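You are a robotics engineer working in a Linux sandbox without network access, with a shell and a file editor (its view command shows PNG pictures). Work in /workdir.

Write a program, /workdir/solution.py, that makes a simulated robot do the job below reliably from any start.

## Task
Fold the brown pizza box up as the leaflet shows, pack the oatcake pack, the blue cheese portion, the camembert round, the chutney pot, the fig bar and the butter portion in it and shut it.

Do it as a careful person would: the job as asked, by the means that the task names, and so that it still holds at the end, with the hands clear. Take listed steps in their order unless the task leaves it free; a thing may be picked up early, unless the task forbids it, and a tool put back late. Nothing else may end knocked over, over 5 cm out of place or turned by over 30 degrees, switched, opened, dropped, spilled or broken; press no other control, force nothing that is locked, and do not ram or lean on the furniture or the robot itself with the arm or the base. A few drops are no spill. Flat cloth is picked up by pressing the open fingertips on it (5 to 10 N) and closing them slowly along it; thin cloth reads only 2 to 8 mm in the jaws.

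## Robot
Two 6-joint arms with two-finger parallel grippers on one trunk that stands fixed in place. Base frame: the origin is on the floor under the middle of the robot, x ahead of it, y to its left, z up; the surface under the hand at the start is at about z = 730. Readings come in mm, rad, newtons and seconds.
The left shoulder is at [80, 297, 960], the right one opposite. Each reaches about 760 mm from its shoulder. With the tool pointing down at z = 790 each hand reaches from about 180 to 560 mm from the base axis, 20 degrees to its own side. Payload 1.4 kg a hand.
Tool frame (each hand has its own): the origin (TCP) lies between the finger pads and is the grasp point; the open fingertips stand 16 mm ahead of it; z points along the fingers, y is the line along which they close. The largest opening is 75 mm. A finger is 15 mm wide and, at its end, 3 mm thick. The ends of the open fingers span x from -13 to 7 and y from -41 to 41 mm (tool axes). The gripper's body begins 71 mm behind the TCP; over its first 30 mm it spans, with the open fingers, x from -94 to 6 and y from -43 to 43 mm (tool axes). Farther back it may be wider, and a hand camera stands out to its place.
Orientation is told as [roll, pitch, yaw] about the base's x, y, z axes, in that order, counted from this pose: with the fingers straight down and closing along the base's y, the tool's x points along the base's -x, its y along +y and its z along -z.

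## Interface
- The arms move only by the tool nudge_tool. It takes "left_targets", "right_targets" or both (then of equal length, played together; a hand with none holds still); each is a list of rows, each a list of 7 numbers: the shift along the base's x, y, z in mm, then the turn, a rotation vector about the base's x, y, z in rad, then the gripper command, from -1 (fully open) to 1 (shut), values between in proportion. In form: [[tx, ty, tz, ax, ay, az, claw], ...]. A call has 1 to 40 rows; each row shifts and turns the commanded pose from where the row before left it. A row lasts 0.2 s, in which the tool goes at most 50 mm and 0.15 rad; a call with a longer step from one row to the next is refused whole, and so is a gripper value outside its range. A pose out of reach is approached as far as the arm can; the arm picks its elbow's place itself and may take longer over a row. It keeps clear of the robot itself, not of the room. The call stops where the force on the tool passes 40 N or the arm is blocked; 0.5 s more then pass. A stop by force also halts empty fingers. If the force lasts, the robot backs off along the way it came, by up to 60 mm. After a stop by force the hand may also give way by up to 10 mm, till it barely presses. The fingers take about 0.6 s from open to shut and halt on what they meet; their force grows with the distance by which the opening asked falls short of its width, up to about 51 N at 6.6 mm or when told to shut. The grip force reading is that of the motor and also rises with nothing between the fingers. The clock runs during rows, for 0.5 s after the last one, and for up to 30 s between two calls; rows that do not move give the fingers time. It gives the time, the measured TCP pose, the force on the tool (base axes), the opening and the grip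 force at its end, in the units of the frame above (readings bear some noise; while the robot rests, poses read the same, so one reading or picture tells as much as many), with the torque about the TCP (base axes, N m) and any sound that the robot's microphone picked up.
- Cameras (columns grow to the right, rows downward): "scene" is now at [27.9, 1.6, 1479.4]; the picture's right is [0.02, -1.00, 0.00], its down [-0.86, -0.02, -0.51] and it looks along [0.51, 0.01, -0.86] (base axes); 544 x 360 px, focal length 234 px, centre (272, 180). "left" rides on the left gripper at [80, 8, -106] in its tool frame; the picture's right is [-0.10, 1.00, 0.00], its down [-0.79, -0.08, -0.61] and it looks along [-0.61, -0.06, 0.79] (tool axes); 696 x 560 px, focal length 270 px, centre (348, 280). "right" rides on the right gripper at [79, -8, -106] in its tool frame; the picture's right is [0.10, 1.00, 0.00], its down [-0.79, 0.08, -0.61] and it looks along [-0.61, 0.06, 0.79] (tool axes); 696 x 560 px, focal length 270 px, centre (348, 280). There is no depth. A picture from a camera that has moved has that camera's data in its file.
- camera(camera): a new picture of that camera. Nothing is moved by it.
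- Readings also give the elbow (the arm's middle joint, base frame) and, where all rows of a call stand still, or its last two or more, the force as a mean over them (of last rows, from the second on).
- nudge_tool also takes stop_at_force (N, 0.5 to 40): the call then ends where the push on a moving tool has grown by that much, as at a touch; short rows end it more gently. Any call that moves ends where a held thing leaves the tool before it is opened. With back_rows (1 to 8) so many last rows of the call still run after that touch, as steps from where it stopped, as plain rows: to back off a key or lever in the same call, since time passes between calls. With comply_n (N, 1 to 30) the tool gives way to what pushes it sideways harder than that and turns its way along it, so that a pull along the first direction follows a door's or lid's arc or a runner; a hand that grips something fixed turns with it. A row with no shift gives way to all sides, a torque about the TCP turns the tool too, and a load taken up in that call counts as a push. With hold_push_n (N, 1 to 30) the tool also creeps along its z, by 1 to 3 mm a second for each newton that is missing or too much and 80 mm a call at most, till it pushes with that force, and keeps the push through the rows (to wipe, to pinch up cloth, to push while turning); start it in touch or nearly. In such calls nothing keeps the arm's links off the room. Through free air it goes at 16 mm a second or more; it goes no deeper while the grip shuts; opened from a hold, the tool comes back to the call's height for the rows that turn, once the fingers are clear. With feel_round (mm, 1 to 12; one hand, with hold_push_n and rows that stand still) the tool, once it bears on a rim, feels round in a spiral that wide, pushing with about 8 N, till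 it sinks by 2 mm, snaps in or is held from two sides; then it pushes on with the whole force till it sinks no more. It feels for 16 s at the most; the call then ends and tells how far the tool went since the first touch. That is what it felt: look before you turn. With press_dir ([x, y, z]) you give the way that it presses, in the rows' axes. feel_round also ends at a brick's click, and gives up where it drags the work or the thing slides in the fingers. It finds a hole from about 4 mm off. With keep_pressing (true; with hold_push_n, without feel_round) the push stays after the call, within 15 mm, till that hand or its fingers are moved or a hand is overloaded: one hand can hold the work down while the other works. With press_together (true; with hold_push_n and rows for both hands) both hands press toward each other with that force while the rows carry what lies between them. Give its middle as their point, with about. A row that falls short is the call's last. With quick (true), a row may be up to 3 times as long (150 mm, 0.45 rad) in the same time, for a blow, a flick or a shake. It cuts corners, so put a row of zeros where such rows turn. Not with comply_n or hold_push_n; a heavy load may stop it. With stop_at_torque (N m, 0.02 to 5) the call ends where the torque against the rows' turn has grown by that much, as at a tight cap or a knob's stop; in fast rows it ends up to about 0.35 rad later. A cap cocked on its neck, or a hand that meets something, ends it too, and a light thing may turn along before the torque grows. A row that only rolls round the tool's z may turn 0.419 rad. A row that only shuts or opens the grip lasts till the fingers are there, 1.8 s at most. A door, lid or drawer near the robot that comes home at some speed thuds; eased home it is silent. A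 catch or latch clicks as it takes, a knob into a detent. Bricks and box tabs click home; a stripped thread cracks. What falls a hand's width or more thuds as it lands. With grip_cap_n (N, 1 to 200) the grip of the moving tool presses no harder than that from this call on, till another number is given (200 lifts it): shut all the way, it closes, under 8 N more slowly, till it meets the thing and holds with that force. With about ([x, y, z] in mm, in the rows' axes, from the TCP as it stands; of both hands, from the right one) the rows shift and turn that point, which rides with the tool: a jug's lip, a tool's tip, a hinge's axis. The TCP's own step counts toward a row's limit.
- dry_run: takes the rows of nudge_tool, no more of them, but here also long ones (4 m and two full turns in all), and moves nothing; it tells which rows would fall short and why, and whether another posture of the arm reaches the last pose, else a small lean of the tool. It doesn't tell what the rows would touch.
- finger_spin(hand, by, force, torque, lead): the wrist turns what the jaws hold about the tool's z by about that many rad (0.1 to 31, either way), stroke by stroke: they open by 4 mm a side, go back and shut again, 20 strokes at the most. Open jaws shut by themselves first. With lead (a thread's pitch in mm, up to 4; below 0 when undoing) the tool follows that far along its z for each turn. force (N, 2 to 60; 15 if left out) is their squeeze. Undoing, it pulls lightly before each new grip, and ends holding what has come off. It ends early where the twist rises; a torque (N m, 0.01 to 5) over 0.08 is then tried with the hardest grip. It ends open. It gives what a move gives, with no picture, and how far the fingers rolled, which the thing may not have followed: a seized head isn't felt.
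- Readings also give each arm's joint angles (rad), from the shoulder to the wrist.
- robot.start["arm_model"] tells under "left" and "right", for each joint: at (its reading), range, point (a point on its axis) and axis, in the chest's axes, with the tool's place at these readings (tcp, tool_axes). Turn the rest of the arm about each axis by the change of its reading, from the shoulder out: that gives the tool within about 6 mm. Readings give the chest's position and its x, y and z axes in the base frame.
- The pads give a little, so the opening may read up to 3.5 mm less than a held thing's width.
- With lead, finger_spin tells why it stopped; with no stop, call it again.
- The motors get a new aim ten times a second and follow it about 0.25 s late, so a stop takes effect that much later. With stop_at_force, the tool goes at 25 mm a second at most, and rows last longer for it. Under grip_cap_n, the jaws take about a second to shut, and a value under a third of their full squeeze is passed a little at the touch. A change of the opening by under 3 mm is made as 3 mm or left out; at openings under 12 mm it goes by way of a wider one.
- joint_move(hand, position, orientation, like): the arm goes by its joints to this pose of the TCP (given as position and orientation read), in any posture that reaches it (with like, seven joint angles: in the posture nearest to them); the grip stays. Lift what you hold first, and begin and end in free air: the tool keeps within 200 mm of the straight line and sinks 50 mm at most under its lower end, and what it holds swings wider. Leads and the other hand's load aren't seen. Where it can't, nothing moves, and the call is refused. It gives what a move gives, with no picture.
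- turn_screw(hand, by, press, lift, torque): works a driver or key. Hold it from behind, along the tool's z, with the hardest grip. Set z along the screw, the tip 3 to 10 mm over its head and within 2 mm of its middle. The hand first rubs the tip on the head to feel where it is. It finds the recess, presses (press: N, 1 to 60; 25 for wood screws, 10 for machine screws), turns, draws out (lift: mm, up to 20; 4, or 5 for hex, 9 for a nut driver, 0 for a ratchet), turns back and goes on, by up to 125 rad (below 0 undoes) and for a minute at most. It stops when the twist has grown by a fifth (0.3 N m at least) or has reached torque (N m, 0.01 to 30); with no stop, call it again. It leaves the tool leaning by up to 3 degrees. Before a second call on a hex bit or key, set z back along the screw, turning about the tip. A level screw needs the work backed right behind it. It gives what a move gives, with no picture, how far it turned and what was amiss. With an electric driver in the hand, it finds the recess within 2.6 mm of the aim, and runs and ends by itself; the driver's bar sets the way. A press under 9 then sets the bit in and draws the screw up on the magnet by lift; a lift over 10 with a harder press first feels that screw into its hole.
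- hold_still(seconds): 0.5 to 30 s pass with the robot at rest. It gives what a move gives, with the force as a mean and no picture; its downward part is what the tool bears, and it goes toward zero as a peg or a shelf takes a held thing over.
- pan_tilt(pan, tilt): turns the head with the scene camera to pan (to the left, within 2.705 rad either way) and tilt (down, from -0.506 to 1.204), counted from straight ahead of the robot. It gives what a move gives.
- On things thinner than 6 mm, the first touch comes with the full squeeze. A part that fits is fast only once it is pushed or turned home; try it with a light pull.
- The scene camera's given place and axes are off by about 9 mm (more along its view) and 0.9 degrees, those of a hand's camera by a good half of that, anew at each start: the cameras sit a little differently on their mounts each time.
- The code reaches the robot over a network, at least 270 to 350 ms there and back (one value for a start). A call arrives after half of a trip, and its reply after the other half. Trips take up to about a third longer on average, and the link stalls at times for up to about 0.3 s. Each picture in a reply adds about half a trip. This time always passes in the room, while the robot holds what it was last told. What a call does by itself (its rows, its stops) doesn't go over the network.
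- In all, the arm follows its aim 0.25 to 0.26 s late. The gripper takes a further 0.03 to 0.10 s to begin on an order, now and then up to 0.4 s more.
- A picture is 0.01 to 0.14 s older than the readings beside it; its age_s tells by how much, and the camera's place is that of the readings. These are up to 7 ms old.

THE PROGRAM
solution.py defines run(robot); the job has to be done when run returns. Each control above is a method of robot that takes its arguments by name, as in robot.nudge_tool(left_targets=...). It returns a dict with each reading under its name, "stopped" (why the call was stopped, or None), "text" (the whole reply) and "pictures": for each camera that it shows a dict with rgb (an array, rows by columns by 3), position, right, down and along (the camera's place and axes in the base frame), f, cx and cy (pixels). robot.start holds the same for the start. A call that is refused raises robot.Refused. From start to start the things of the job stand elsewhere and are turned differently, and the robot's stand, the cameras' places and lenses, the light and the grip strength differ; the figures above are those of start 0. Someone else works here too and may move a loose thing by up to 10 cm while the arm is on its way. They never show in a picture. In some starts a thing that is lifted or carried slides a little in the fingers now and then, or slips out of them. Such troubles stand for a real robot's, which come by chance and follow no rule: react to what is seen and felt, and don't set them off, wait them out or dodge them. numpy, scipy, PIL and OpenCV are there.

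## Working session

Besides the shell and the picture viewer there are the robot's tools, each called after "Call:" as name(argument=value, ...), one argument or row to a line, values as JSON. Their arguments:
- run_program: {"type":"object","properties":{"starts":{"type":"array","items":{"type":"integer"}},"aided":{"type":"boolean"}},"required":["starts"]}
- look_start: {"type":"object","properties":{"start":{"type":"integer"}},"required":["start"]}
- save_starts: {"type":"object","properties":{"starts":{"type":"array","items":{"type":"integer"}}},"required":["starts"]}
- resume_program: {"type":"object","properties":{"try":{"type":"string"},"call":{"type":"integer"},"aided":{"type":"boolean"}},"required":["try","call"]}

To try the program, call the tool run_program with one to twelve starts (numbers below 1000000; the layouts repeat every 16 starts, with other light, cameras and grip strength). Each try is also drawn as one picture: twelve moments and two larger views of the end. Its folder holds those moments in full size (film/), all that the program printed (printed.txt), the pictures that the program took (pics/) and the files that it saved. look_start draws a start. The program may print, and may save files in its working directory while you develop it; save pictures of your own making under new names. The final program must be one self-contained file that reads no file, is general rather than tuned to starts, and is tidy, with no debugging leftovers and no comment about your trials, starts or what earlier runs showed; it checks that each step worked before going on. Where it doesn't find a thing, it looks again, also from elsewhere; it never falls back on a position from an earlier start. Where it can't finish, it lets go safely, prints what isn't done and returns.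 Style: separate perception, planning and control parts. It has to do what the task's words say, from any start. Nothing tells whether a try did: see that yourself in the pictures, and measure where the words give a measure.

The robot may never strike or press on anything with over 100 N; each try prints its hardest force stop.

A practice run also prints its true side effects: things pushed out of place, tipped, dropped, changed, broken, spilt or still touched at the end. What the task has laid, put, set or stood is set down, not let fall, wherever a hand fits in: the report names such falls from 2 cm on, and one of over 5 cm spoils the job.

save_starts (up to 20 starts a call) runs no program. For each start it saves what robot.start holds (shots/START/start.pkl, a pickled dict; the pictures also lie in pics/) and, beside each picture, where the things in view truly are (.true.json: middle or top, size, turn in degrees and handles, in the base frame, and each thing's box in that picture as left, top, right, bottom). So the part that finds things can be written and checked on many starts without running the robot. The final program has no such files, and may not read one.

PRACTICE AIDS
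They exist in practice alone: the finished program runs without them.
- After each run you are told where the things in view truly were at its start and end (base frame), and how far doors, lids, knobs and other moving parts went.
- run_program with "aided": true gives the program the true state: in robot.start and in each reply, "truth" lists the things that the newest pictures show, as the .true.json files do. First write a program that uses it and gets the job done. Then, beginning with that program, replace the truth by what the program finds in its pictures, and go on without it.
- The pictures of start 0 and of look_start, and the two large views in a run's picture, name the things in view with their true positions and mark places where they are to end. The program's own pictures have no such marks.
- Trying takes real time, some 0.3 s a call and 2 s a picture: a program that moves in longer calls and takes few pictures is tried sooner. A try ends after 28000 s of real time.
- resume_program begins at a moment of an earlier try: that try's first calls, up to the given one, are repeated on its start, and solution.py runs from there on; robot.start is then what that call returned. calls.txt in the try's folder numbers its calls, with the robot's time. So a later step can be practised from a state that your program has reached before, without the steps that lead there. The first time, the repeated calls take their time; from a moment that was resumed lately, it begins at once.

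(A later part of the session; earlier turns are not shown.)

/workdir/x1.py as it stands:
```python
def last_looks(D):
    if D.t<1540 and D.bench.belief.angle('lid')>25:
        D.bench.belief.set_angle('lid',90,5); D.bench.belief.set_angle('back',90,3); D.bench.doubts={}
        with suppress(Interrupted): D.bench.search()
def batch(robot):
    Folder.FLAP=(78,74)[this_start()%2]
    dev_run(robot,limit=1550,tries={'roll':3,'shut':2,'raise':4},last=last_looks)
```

```bash
cd /workdir; wc -l src/*.py x1.py dev.py; cat src/a_geom.py src/d_ctl.py
```

```text
   219 src/a_geom.py
   398 src/b_see.py
   120 src/c_food.py
   292 src/d_ctl.py
   898 src/e_plan.py
   203 src/f_pack.py
     7 x1.py
   124 dev.py
  2261 total
"""Fold the pizza box, pack the six foods in it and shut it.

Parts: geometry (arms and box), perception (pictures to estimates), control (estimates to rows for
the arms) and planning (the leaflet's steps, each one checked before the next).
Units are mm, N and degrees, except for joint angles and rotation vectors (rad).
"""
import copy
import re
from contextlib import suppress
from types import SimpleNamespace

import cv2
import numpy as np
from scipy.ndimage import gaussian_filter1d, uniform_filter1d
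from scipy.optimize import linear_sum_assignment
from scipy.spatial.transform import Rotation

# ====================================================================================== geometry

TABLE = 730.0
EX, EY, UP = np.eye(3)
DOWN_POSE = np.diag([-1.0, 1.0, -1.0])
JOINTS = [0, 1, 3, 4, 5, 6]
rad, deg, norm = np.radians, np.degrees, np.linalg.norm


def sin(angle):
    return np.sin(rad(angle))


def cos(angle):
    return np.cos(rad(angle))


def unit(v):
    return np.asarray(v, float) / max(norm(v), 1e-9)


def cross(a, b):
    return np.stack([a[..., 1] * b[..., 2] - a[..., 2] * b[..., 1],
                     a[..., 2] * b[..., 0] - a[..., 0] * b[..., 2],
                     a[..., 0] * b[..., 1] - a[..., 1] * b[..., 0]], -1)


def spin(vector):
    """Rotation matrix of a rotation vector."""
    return cv2.Rodrigues(np.asarray(vector, float))[0]


def turn(axis, angle):
    return spin(unit(axis) * rad(angle))


def turn_between(start, end):
    return cv2.Rodrigues(end @ start.T)[0][:, 0]


def tool_axes(along, closing):
    """Tool orientation with the fingers pointing `along` and closing along `closing`."""
    z = unit(along)
    y = unit(closing - z * (closing @ z))
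    return np.c_[cross(y, z), y, z]


def upright(yaw):
    """Fingers straight down; the hand's camera looks toward the heading `yaw`."""
    return turn(UP, yaw) @ DOWN_POSE


def tip_offset(finger, width):
    """A fingertip in the tool frame: finger is -1 or 1, or 0 for the middle between both."""
    return np.array([0, finger * width / 2, 16.0])


class Arm:
    """Kinematics of one arm, from the model that the robot gives."""

    def __init__(self, start, name):
        model, chest = start['arm_model'][name], np.array(start['chest position'])
        self.home = np.array(model['at'])[JOINTS]
        self.low, self.high = np.array(model['range'])[JOINTS].T
        self.points = np.array(model['point'])[JOINTS] + chest
        self.axes = np.array([unit(a) for a in np.array(model['axis'])[JOINTS]])
        self.tcp = np.array(model['tcp']) + chest
        self.tool = Rotation.from_matrix(np.array(model['tool_axes']).T).as_matrix()
        self.middle = np.array([400, 280 * np.sign(self.points[0, 1]), 860.0])

    def moved(self, tilt, shift):
        """The same arm, tilted about the middle of its work space and shifted."""
        arm, R = copy.copy(self), spin(tilt)
        arm.points, arm.tcp = ((p - self.middle) @ R.T + self.middle + shift for p in (self.points, self.tcp))
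        arm.axes, arm.tool = self.axes @ R.T, R @ self.tool
        return arm

    def chain(self, q):
        """TCP position and orientation, and a point and the axis of each joint."""
        R, shift, points, axes = np.eye(3), np.zeros(3), np.empty((6, 3)), np.empty((6, 3))
        for i, (point, axis) in enumerate(zip(self.points, self.axes)):
            points[i], axes[i] = R @ point + shift, R @ axis
            R = R @ spin(axis * (q[i] - self.home[i]))
            shift = points[i] - R @ point
        return R @ self.tcp + shift, R @ self.tool, points, axes

    def pose(self, q):
        return self.chain(q)[:2]

    def follow(self, p, R, q, margin=0.0):
        """Joint angles near q for the pose, and how far they fall short of it."""
        scale = np.array([1, 1, 1, 150, 150, 150.0])
        before = np.inf
        for _ in range(30):
            at, facing, points, axes = self.chain(q)
            error = np.r_[p - at, turn_between(facing, R)] * scale
            if norm(error) < 0.02 or abs(norm(error) / before - 1) < 0.005:
                break
            before = norm(error)
            J = np.vstack([cross(axes, at - points).T, axes.T]) * scale[:, None]
            step = np.linalg.solve(J.T @ J + 25 * np.eye(6), J.T @ error)
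            q = np.clip(q + step * min(1, 0.4 / abs(step).max()), self.low + margin, self.high - margin)
        return q, norm(error)

    def solve(self, p, R, margin=0.0):
        """Joint angles for the pose, or None."""
        bearing = np.arctan2(*(p + R @ [-44, 0, -130] - self.points[0])[1::-1])
        heading = np.arctan2(-R[1, 0] - R[0, 1], R[1, 1] - R[0, 0])
        roll = (bearing - heading + np.pi) % (2 * np.pi) - np.pi
        side = np.sign(self.axes[0, 2])
        q, short = self.follow(p, R, np.array([side * bearing, 0.8, 1.4, 0.8, 1.57, side * np.clip(roll, -2, 2)]), margin)
        return q if short < 0.1 else None

    def gravity(self, q):
        """Joint torques from the arm's own weight, N m."""
        p, R, points, axes = self.chain(q)
        centres = np.array([(points[1] + points[2]) / 2, (points[2] + points[3]) / 2,
                            (points[3] + points[4]) / 2, points[5], p + R @ [-30, 0, -80]])
        weights = 9.81e-3 * np.array([1.4, 1.0, 0.45, 0.4, 0.75]) * (np.arange(2, 7) > np.arange(6)[:, None])
        levers = cross(centres - points[:, None], -UP) * axes[:, None]
        return (levers.sum(2) * weights).sum(1)

    def spheres(self, q, width):
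        """The arm and gripper as spheres: rows of x, y, z, radius."""
        p, R, points, axes = self.chain(q)
        along = np.linspace(0, 1, 7)[:, None]
        wrist = points[5] + axes[5] * ((points[4] - points[5]) @ axes[5])
        motor = unit(points[4] - wrist)
        links = np.r_[points[1] + (points[2] - points[1]) * along, points[2] + (points[3] - points[2]) * along,
                      [wrist, wrist + 45 * motor, (wrist + points[3]) / 2 + 40 * motor]]
        hand = [(-44, 0, -125, 34), (-44, 0, -90, 34), (92, 0, -118, 24), (45, 0, -130, 14), (0, 0, -135, 14)]
        for s in (-1, 1):
            hand += [(-70, 35 * s, -87, 25), (-15, 35 * s, -87, 25)]
            hand += [(x, s * (width / 2 + y), z, r) for x, y, z, r in
                     ((0, 0, 8, 9), (-8, 2, -12, 16), (-20, 5, -40, 26), (-60, 12, -60, 20), (-15, 12, -60, 20))]
        hand = np.array(hand)
        return np.r_[np.c_[links, [45] * 14 + [38] * 3], np.c_[p + hand[:, :3] @ R.T, hand[:, 3]]]


# The blank, flat, in the box frame: origin under the middle of the base, Y toward the front wall,
# X away from the robot. A panel's outline begins and ends on its crease.
CARD = 3.0


def mirrored(half):
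    return half + [(-x, y) for x, y in half[::-1]]


def blank_panels():
    panels = {
        'base': (None, mirrored([(94, -99.2), (94, 99)])),
        'front': ('base', mirrored([(95.3, 99), (95.3, 148)])),
        'rim': ('front', mirrored([(91.5, 148), (91.5, 154.8)])),
        'inner': ('rim', mirrored([(91.3, 154.8), (88.5, 201.5), (69, 201.5), (69, 204.3), (35, 204.3), (35, 201.5)])),
        'back': ('base', mirrored([(94.5, -99.2), (94.5, -148.2)])),
        'lid': ('back', mirrored([(89.6, -148.2), (89.6, -336.5)])),
        'flap': ('lid', mirrored([(85, -336.5), (72.5, -378)]))}
    halves = {
        'side': ('base', [(94, -95.9), (143.2, -95.9), (143.2, 95.4), (94, 95.4)]),
        'front ear': ('side', [(97.5, 95.4), (97.5, 155.3), (131.5, 155.3), (141.5, 134.5), (141.5, 95.4)]),
        'back ear': ('side', [(97.5, -95.9), (97.5, -153.5), (131, -153.5), (141.5, -133), (141.5, -95.9)]),
        'wing': ('lid', [(89.6, -154.5), (99, -157), (110.5, -167), (122, -182), (131, -199), (131, -315), (89.6, -330)])}
    for where, sign in (('near ', -1), ('far ', 1)):
        for name, (parent, outline) in halves.items():
            panels[where + name] = (where + parent if parent == 'side' else parent, [(sign * x, y) for x, y in outline])
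    return panels


class Panel:
    def __init__(self, name, parent, outline):
        self.name, self.parent = name, parent
        self.outline = np.c_[outline, np.full(len(outline), CARD / 2)]
        self.hinge = (self.outline[0] + self.outline[-1]) / 2
        self.out = cross(unit(self.outline[0] - self.outline[-1]), UP)
        self.out *= np.sign(self.out @ (self.outline.mean(0) - self.hinge))
        self.axis = cross(self.out, UP)
        self.length = ((self.outline - self.hinge) @ self.out).max()


PANELS = {name: Panel(name, *data) for name, data in blank_panels().items()}
NAMES = list(PANELS)


def rides_on(name, other):
    return name is not None and (name == other or rides_on(PANELS[name].parent, other))


def riders(panels):
    return [name for name in NAMES if any(rides_on(name, other) for other in panels)]


RIDES = np.array([[rides_on(a, b) for b in NAMES] for a in NAMES])


def panel_poses(place, angles):
    """Rotation and shift of each panel, for the box's place (x, y, yaw) and its crease angles."""
    turns, shifts = [turn(UP, place[2])], [np.array([place[0], place[1], TABLE])]
    for panel, angle in zip(list(PANELS.values())[1:], angles[1:]):
        parent = NAMES.index(panel.parent)
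        turns.append(turns[parent] @ turn(panel.axis, angle))
        shifts.append(shifts[parent] + (turns[parent] - turns[-1]) @ panel.hinge)
    return np.array(turns), np.array(shifts)


# ======================================================================================= control

FRICTION = np.array([0.0048, 0.017, 0.012, 0.013, 0.012, 0.010])    # dead band of each joint, rad
STIFFNESS = np.array([80, 80, 80, 10, 10, 10.0])                     # N m / rad
FLEX = rad([0.2, 0.03, 0.11, 0.4, 0.32, 0.3])                        # bend that the readings miss, rad / N m
HOVER, SHUT, NONE = 72.0, 75.0, np.zeros(3)


class Interrupted(Exception):
    """A move was stopped, refused or is out of reach."""


def clearance(spheres, others):
    return (norm(spheres[:, None, :3] - others[:, :3], axis=2) - spheres[:, None, 3] - others[:, 3]).min(initial=np.inf)


class Hand:
    """Turns aims for a fingertip (pose, width, push) into rows that allow for the arm's errors, sag and friction."""

    def __init__(self, name, start):
        self.name = name
        self.arm = self.nominal = Arm(start, name)
        self.offsets, self.gains = np.zeros((2, 6))
        self.aim = SimpleNamespace(width=75.0, squeeze=0.0, finger=0, load=0.0)
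        self.restart(start)
        self.adrift = False

    def true_joints(self, joints):
        return joints + self.offsets + self.gains * (joints - self.arm.home)

    def nominal_joints(self, q):
        return (q - self.offsets + self.gains * self.arm.home) / (1 + self.gains)

    def calibrate(self, arm, offsets, gains):
        joints = self.nominal_joints(self.aim.q)
        self.arm, self.offsets, self.gains = arm, offsets, gains
        self.aim.q = self.true_joints(joints)
        self.sent = copy.copy(self.aim)

    def read(self, reply):
        self.read_pose = (np.array(reply[self.name + '_position']),
                          Rotation.from_euler('xyz', reply[self.name + '_orientation']).as_matrix() @ DOWN_POSE)
        self.read_joints = self.nominal.follow(*self.read_pose, np.array(reply[self.name + '_joint angles'])[JOINTS], -0.1)[0]
        self.bent_joints = self.read_joints + FLEX * (self.arm.gravity(self.read_joints) - self.aim.torque)
        self.width, self.grip = reply[self.name + '_gripper_width'], reply[self.name + '_gripper_force']

    def restart(self, reply):
        """Aim at where the arm is, as the robot does after a stop."""
        aim = self.aim
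        aim.torque, aim.lead, aim.force, aim.moment = np.zeros(6), np.zeros(6), NONE, NONE
        self.read(reply)
        aim.q, aim.plain, aim.pose = self.q, self.read_joints, self.read_pose
        self.rows, self.sent, self.adrift = [], copy.copy(aim), True

    def rejoin(self, done):
        """After a harmless stop, lead from where the arm is back to the rows that were still to come."""
        rows, (p, R) = np.reshape(self.rows[done:], (-1, 7)), self.aim.pose
        for row in rows[::-1]:
            p, R = p - row[:3], spin(-row[3:6]) @ R
        step = np.r_[p - self.read_pose[0], turn_between(self.read_pose[1], R)] / 5
        self.rows = [[*map(float, step), float(rows[0, 6]) if len(rows) else self.claw()]] * 5 + rows.tolist()
        self.adrift = True

    def cancel(self):
        self.rows, self.aim = [], copy.copy(self.sent)

    @property
    def q(self):
        return self.true_joints(self.bent_joints)

    def tip(self, finger=0):
        """Where the fingertip is, and the tool's orientation."""
        p, R = self.arm.pose(self.q)
        return p + R @ tip_offset(finger, self.width), R

    def aimed_tip(self, finger=0):
        p, R = self.arm.pose(self.aim.q)
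        return p + R @ tip_offset(finger, self.aim.width), R

    def spheres(self):
        return self.arm.spheres(self.aim.q, self.aim.width)

    def holds(self, least, most):
        return least <= self.width <= most

    def joints_for(self, point, R, finger=0, width=0.0):
        """Joint angles that put the fingertip there, clear of their limits and of the trunk, or None."""
        q = self.arm.solve(point - R @ tip_offset(finger, width), R)
        if q is None:
            return None
        joints, (x, _, z, radius) = self.nominal_joints(q), self.arm.spheres(q, width)[12:].T
        free = np.minimum(joints - self.arm.low, self.arm.high - joints).min() > 0.03
        trunk = np.hypot(np.maximum(x - 135, 0), np.maximum(abs(z - 845) - 45, 0)) - radius
        return q if free and trunk.min() > 15 else None

    def reaches(self, point, R, finger=0, width=0.0):
        return self.joints_for(point, R, finger, width) is not None

    def bearing(self, point):
        return deg(np.arctan2(*(point - self.arm.points[0])[1::-1]))

    def leaned(self, point, R):
        """The orientation nearest to R, leaning to or from the shoulder, in which the point is reached."""
        axis = cross(point - self.arm.points[0], UP)
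        for lean in sorted(range(-45, 70, 3), key=abs):
            if self.reaches(point, turn(axis, lean) @ R):
                return turn(axis, lean) @ R
        raise Interrupted('out of reach')

    def claw(self):
        return float(np.clip(1 - 2 * (self.aim.width - self.aim.squeeze) / 75, -1, 1))

    def add_row(self, q, lead=1.0):
        aim = self.aim
        p, R, points, axes = self.arm.chain(q)
        aim.torque = cross(axes, p + R @ tip_offset(aim.load, aim.width) - points) @ aim.force / 1000 + axes @ aim.moment
        plain = self.nominal_joints(q) - FLEX * self.arm.gravity(q) + aim.torque * (FLEX + 1 / STIFFNESS)
        aim.lead = np.clip(aim.lead + 4 * (plain - aim.plain), -FRICTION * lead, FRICTION * lead)
        pose = self.nominal.pose(np.clip(plain + aim.lead, self.arm.low + 0.01, self.arm.high - 0.01))
        step = np.r_[pose[0] - aim.pose[0], turn_between(aim.pose[1], pose[1])]
        count = int(max(norm(step[:3]) / 49, norm(step[3:]) / 0.148)) + 1
        self.rows += [[*map(float, step / count), self.claw()]] * count
        aim.q, aim.plain, aim.pose = q, plain, pose

    def rest(self, count):
        self.rows += [[0.0] * 6 + [self.claw()]] * count

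    def go(self, point=None, R=None, width=None, squeeze=0.0, finger=None, force=NONE, moment=NONE, load=None,
           speed=120.0, swing=0.55):
        """Move the fingertip straight to a point, where it pushes with `force` and twists with `moment`.

        What is left out stays, but for the push. `load` shares the push between the fingers (-1 to 1)."""
        aim, old = self.aim, copy.copy(self.aim)
        aim.finger = aim.finger if finger is None else finger
        start, facing = self.aimed_tip(aim.finger)
        point, rotation = start if point is None else point, NONE if R is None else turn_between(facing, R)
        width, aim.squeeze = (aim.width, aim.squeeze) if width is None else (width, squeeze)
        ends = {'width': width, 'force': force, 'moment': moment, 'load': aim.finger if load is None else load}
        count = int(max(max(norm(point - start), abs(width - old.width)) / speed / 0.2, norm(rotation) / swing / 0.2,
                        norm(force - old.force) / 4)) + 1
        for share in np.arange(1, count + 1) / count:
            for key, end in ends.items():
                setattr(aim, key, getattr(old, key) + (end - getattr(old, key)) * share)
            R = spin(rotation * share) @ facing
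            q, short = self.arm.follow(start + (point - start) * share - R @ tip_offset(aim.finger, aim.width), R, aim.q)
            if short > 15:
                raise Interrupted('out of reach')
            self.add_row(q)

    def route(self, target, height):
        """Joint angles on the way to `target`: up to the height if need be, across, and down."""
        (start, _), end = self.aimed_tip(), self.arm.pose(target)
        end = end[0] + end[1] @ tip_offset(0, 0)
        corners = [start, np.r_[start[:2], max(start[2], TABLE + height)], np.r_[end[:2], max(end[2], TABLE + height)], end]
        postures, path = [self.aim.q, self.aim.q, target, target], []
        for a, b, qa, qb in zip(corners, corners[1:], postures, postures[1:]):
            swing = max(norm(turn_between(self.arm.pose(qa)[1], self.arm.pose(qb)[1])), 0.8 * abs(qb - qa).max())
            count = int(np.ceil(max(norm(b - a) / 45, swing / 0.14) - 0.05))
            for share in np.arange(1, count + 1) / max(count, 1):
                q = qa + (qb - qa) * share
                R = self.arm.pose(q)[1]
                path.append(self.arm.follow(a + (b - a) * share - R @ tip_offset(0, 0), R, q, 0.04)[0])
        return path + [target]

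    def travel(self, point, R, width, finger, obstacles):
        """Go through free air, as low as the obstacles (spheres) allow."""
        target = self.joints_for(point, R, finger, 0 if width is None else width)
        if target is None:
            raise Interrupted('out of reach')
        aim, ends, gaps = self.aim, [self.aim.q, target], {}
        wanted = min([12] + [clearance(self.arm.spheres(q, aim.width), obstacles) - 2 for q in ends])
        for height in (HOVER, 130, 200, 270, 330):
            gaps[height] = min(wanted, *(clearance(self.arm.spheres(q, aim.width), obstacles) for q in self.route(target, height)))
            if gaps[height] == wanted:
                break
        dip = min(0.3 * norm((point - self.aimed_tip()[0])[:2]), 32)    # the joints lag unevenly on a long way
        aim.force, aim.moment, aim.finger = NONE, NONE, finger
        for q in self.route(target, max(gaps, key=gaps.get) + dip):
            if width is not None and self.aimed_tip()[0][2] > TABLE + HOVER - 15:
                aim.width, aim.squeeze = width, 0.0
            self.add_row(q)
        if width is not None:
            aim.width, aim.squeeze = width, 0.0
        self.rest(2)


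class Body:
    """Both hands, and the calls to the robot."""

    def __init__(self, robot):
        self.robot = robot
        self.hands = self.left, self.right = Hand('left', robot.start), Hand('right', robot.start)
        self.reply, self.heard = robot.start, ''

    def other(self, hand):
        return self.left if hand is self.right else self.right

    def take(self, reply):
        self.reply = reply
        self.heard += str(reply.get('heard', ''))
        for hand in self.hands:
            hand.read(reply)

    def fell_short(self, hand):
        """How far the last call fell short of the hand's rows, in mm."""
        notes = ' '.join(str(note) for key, note in self.reply.items() if key.startswith(hand.name + ' hand out of reach'))
        hand.adrift |= bool(notes)
        return max([max(float(mm), 150 * float(angle)) for mm, angle in re.findall(r'([\d.]+) mm and ([\d.]+) rad', notes)], default=0)

    def play(self, cap=None, slack=9, rejoins=3):
        """Send the rows that the hands have gathered; `cap` limits their grip from here on."""
        moving = [hand for hand in self.hands if hand.rows]
        count = max([len(hand.rows) for hand in moving], default=0)
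        for hand in moving:
            hand.rest(count - len(hand.rows))
        for first in range(0, count, 40):
            call = {hand.name + '_targets': hand.rows[first:first + 40] for hand in moving}
            try:
                self.take(self.robot.nudge_tool(**call, **({} if cap is None else {'grip_cap_n': cap})))
            except self.robot.Refused as refusal:
                raise Interrupted(str(refusal))
            slip = re.search(r'row (\d+) \((left|right) hand\): the held thing left', self.reply['stopped'] or '')
            if slip and rejoins and not getattr(self, slip[2]).aim.squeeze:    # card has slid through open jaws
                for hand in self.hands:
                    hand.rejoin(first + int(slip[1]) - 1)
                return self.play(cap, slack, rejoins - 1)
            lost = self.hands if self.reply['stopped'] else [hand for hand in moving if self.fell_short(hand) > slack]
            if lost:
                for hand in {*lost, *moving}:
                    hand.restart(self.reply)
                raise Interrupted(self.reply['stopped'] or 'fell short')
        for hand in moving:
            hand.rows, hand.sent = [], copy.copy(hand.aim)

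    def wait(self, seconds):
        self.play()
        self.take(self.robot.hold_still(seconds=seconds))

    def settle(self, hand, cap=None):
        """Play the rows, then take out what the joints' friction has left of the way."""
        self.play(cap)
        for _ in range(2):
            if norm((hand.tip()[0] - hand.aimed_tip()[0])[:2]) < 2.5:
                break
            hand.aim.lead = hand.aim.lead + hand.aim.q - hand.q
            hand.add_row(hand.aim.q, lead=1.8)
            hand.rest(1)
            self.play()

    def regain(self, hand):
        """In free air: make the robot's commanded pose known again after a stop."""
        position, R = hand.aim.pose
        angles = Rotation.from_matrix(R @ DOWN_POSE).as_euler('xyz')
        try:
            self.take(self.robot.joint_move(hand=hand.name, position=position.tolist(), orientation=angles.tolist(),
                                            like=list(self.reply[hand.name + '_joint angles'])))
            hand.adrift = False
        except self.robot.Refused:
            hand.adrift = True

    def withdraw(self, hand):
        """Let go, draw the fingers out along themselves and rise."""
        for step in range(4):
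            point, R = hand.tip()
            if step and point[2] > TABLE + HOVER - 12:
                break
            try:
                if step == 0:
                    hand.go(point, R, hand.width, finger=0)
                    hand.go(width=min(hand.width + 25, 75))
                    hand.rest(2)
                    point = point - 30 * R[:, 2]
                    hand.go(point, hand.leaned(point, R), speed=70)
                hand.go(width=75)
                hand.rest(1)
                point = point + UP * max(TABLE + HOVER + 5 - point[2], 10)
                hand.go(point, hand.leaned(point, R))
                hand.rest(1)
                self.play(cap=200)
            except Interrupted:
                hand.cancel()
        if hand.adrift:
            self.regain(hand)

    def shoot(self, hand, picture=None):
        self.play()
        other = self.other(hand)
        picture = picture or self.robot.camera(camera=hand.name)['pictures'][hand.name]
        return Shot(picture, hand.name, hand.nominal, hand.read_joints, hand.bent_joints, hand.width,
                    other.arm.spheres(other.q, other.width))
```

```bash
cd /workdir; cat src/f_pack.py
```

```text
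def finger_outline(width):
    """Points on the outside of the fingers, the gripper's body and its camera, in the tool frame."""
    zs = np.linspace(-65, 16, 12)
    lows, thicks = (np.interp(zs, [-65, -45, -15, 0, 16], v) for v in ([-94, -55, -30, -18, -6], [30, 20, 8, 5, 3]))
    points = [(x, s * (width / 2 + y), z) for z, low, thick in zip(zs, lows, thicks) for x, y in ((low, 2), (7, thick)) for s in (-1, 1)]
    return np.array(points + [(x, y, z) for x, z in ((-94, -71), (10, -71), (106, -104)) for y in (-50, 0, 50)])


class Grasp:
    """A way to take a food: the hand, whether the jaws span its length, and how far the fingers slant."""

    def __init__(self, food, hand, lengthwise, pitch):
        self.food, self.hand, self.lengthwise, self.pitch = food, hand, lengthwise, pitch
        self.span = food.length if lengthwise else food.width

    def poses(self, place):
        """Fingertip poses that hold the food at a place, each with its cost."""
        hand, centre = self.hand, np.r_[place[:2], Food.floor + self.food.height / 2]
        bearing = hand.bearing(centre)
        headings = bearing + np.array([0, -30, 30, -60, 60]) if self.food.round else place[2] + 90 * self.lengthwise + np.array([0, 180])
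        for heading in headings:
            for lean in (0, 5, 10, 15):
                R = turn(turn(UP, bearing) @ EY, -lean) @ turn(UP, heading) @ turn(EY, -self.pitch) @ DOWN_POSE
                low = 1 + 7 * abs(R[2, 0]) + self.span / 2 * abs(R[2, 1])
                tip = np.r_[place[:2], Food.floor + low] + (15 * R[2, 0] + 3) * unit(R[:, 0] * [1, 1, 0])
                if hand.reaches(tip, R) and hand.reaches(np.r_[tip[:2], TABLE + HOVER + 10], R):
                    yield lean ** 2 / 20 + abs((heading - bearing + 180) % 360 - 180) / 90, tip, R
                    break

    def pick(self):
        return min(self.poses(self.food.place), key=lambda p: p[0], default=(np.inf,))

    def put(self, frame, slot):
        options = []
        for cost, tip, R in self.poses(np.r_[frame.at(*slot, 0)[:2], frame.place[2] + 90]):
            x, y, z = frame.local(tip + (finger_outline(self.span + 9) - tip_offset(0, 0)) @ R.T).T
            inside = np.minimum(92.5 - abs(x), np.minimum(89 - y, y + 94))
            room = min(inside[(z < 54) & (inside > -25)].min(), ((z + 1.4 * (y + 99)) / 1.7)[y < -99].min(initial=99))
            options.append((cost + max(5 - room, 0) ** 2 / 12, tip, R))
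        return min(options, key=lambda p: p[0], default=(np.inf,))


class Packer:
    """Moves the foods from the tray into the box."""

    SLOTS = [(51, -39), (0, -39), (51, 33), (-51, -39), (0, 33), (-51, 33)]

    def __init__(self, bench):
        self.bench, self.body = bench, bench.body
        self.packed, self.tried = [], []

    def grasps(self, food):
        for hand in self.body.hands:
            for lengthwise in (True,) if food.round else (True, False):
                for pitch in (5, 15, 25, 33, 41, 50):
                    grasp = Grasp(food, hand, lengthwise, pitch)
                    cost = grasp.pick()[0] + abs(pitch - 15) / 15 + (not lengthwise) + 2 * (hand is self.bench.right)
                    cost += self.tried.count((food, hand, lengthwise, pitch))
                    if cost < np.inf:
                        yield cost, grasp

    def plan(self, loose):
        """Share the free slots out among the loose foods; gives (grasp, slot) pairs, the farthest slot first."""
        if not loose:
            return []
        frame = self.bench.frame
        taken = np.array([frame.local(np.r_[food.place[:2], TABLE])[:2] for food in self.packed] + [(999, 999)])
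        free = sorted(self.SLOTS, key=lambda slot: -norm((taken - slot) / (51, 72), axis=1).min())[:len(loose)]
        table = []
        for food in loose:
            grasps = sorted(self.grasps(food), key=lambda g: g[0])
            table.append([])
            for slot in free:
                best = (1e3, None)
                for cost, grasp in grasps:
                    if cost < best[0]:
                        best = min(best, (cost + grasp.put(frame, slot)[0], grasp), key=lambda g: g[0])
                table[-1].append(best)
        pairs = zip(*linear_sum_assignment([[cost for cost, _ in row] for row in table]))
        return sorted([(table[i][k][1], free[k]) for i, k in pairs if table[i][k][1]], key=lambda p: self.SLOTS.index(p[1]))

    def sight(self, hand, food):
        """Measure a food's place anew from where the hand is; a faint fit counts only where the food was expected."""
        place, quality = food.seek(*self.bench.food_shot(hand), spots_around(food.place, 16, 4))
        if quality < 0.28 or quality < 0.44 and norm(place[:2] - food.place[:2]) > 6:
            raise Interrupted('food not where expected')
        food.place = place

    def take(self, grasp):
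        bench, hand, food = self.bench, grasp.hand, grasp.food
        self.tried.append((food, hand, grasp.lengthwise, grasp.pitch))
        bench.park(self.body.other(hand))
        for _ in range(3):
            before, pose = food.place.copy(), grasp.pick()[1:]
            if not pose:
                raise Interrupted('out of reach')
            bench.travel(hand, np.r_[pose[0][:2], TABLE + HOVER], pose[1], 75)
            self.sight(hand, food)
            if norm(food.place[:2] - before[:2]) < 12:
                break
        pose = grasp.pick()[1:]
        if not pose:
            raise Interrupted('out of reach')
        tip, R = pose
        hand.go(tip + 28 * UP, R, min(grasp.span + 19, 75), speed=90)
        hand.rest(1)
        self.body.settle(hand, cap=200)
        hand.go(tip, speed=40)
        hand.go(force=-1.5 * UP)
        hand.rest(1)
        hand.go(width=grasp.span, squeeze=SHUT)
        hand.rest(9)
        self.body.play(cap=5)
        if not hand.holds(grasp.span - 6, grasp.span + 6):
            raise Interrupted('missed the food')
        hand.aim.width = hand.width

    def set_down(self, hand, tip, R):
        hand.go(tip + 30 * UP, R, speed=70)
        hand.rest(1)
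        self.body.settle(hand)
        hand.go(tip, speed=35)
        hand.go(force=-2 * UP)
        hand.rest(2)
        self.body.play()
        self.bench.let_go(hand, hand.width + 10)

    def stow(self, grasp, slot):
        """Set the held food down in its slot, wherever the box is now; if that fails, set it back."""
        bench, hand, food = self.bench, grasp.hand, grasp.food
        searched = False
        for _ in range(5):
            try:
                before, pose = bench.frame, grasp.put(bench.frame, slot)[1:]
                if not pose:
                    break
                bench.park(self.body.other(hand))
                bench.travel(hand, np.r_[pose[0][:2], TABLE + HOVER + 8], pose[1])
                if not bench.look(hand) and not searched:
                    searched = bench.search()
                elif norm(bench.frame.at(*slot, 0) - before.at(*slot, 0)) < 12:
                    self.set_down(hand, *(grasp.put(bench.frame, slot)[1:] or pose))
                    food.place = np.r_[bench.frame.at(*slot, 0)[:2], bench.frame.place[2] + 90]
                    return self.packed.append(food)
            except Interrupted:
                hand.cancel()
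                if not hand.holds(grasp.span - 6, grasp.span + 4):
                    raise
        _, tip, R = grasp.pick()
        bench.travel(hand, np.r_[tip[:2], TABLE + HOVER], R)
        self.set_down(hand, tip, R)
        raise Interrupted('no room for the food')

    def take_stock(self):
        """See from above which foods lie in the box; gives the others. One that wasn't put there has to show clearly."""
        bench, missing = self.bench, list(self.bench.foods)
        bench.park(bench.right)
        for view, (spot, heading) in enumerate((((-20, 30, 130), -45), ((10, 60, 110), -90), ((-20, 0, 110), -10))):
            if not view or any(food in self.packed for food in missing):
                shot = bench.inspect(bench.left, spot, heading)
                spots = np.array([bench.frame.at(*spot, 0)[:2] for spot in spots_around((0, 0), 76, 4)])
                for food in list(missing):
                    food.place, quality = food.seek(shot, bench.belief.camera(shot)[0], spots)
                    if quality > (0.47 if food in self.packed else 0.58):
                        missing.remove(food)
        self.packed = [food for food in bench.foods if food not in missing]
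        return missing

    def pack(self):
        loose = self.take_stock()
        if not loose:
            return True
        for grasp, slot in self.plan(self.bench.scout(loose)):
            self.take(grasp)
            self.stow(grasp, slot)


def job(bench, folder, packer):
    """The steps in their order: what each one does, its method, and how often it may be tried."""
    return [('find the things', bench.survey, 3), ('fold the near side up', folder.near_side, 16),
            ('fold the far side up', folder.far_side, 14), ('turn the near ears in', folder.near_ears, 6),
            ('lift the front strip', folder.front_edge, 8), ('turn the far ears in', folder.far_ears, 6),
            ('roll the front wall', folder.front_wall, 4),
            ('fold the flap', folder.flap, 12), ('fold the near wing', folder.near_wing, 14),
            ('fold the far wing', folder.far_wing, 14), ('raise the back wall', folder.back_wall, 5),
            ('pack the foods', packer.pack, 10), ('shut the lid', folder.shut, 3)]


def work(bench, steps):
    for index, (_, step, tries) in enumerate(steps):
        if not bench.persist(step, tries):
            print('Not done:', '; '.join(name for name, *_ in steps[index:]))
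            break
    else:
        print('The box is folded, packed and shut.')
    bench.persist(bench.stand_clear, 3)


def run(robot):
    bench = Bench(robot)
    work(bench, job(bench, Folder(bench), Packer(bench)))
```

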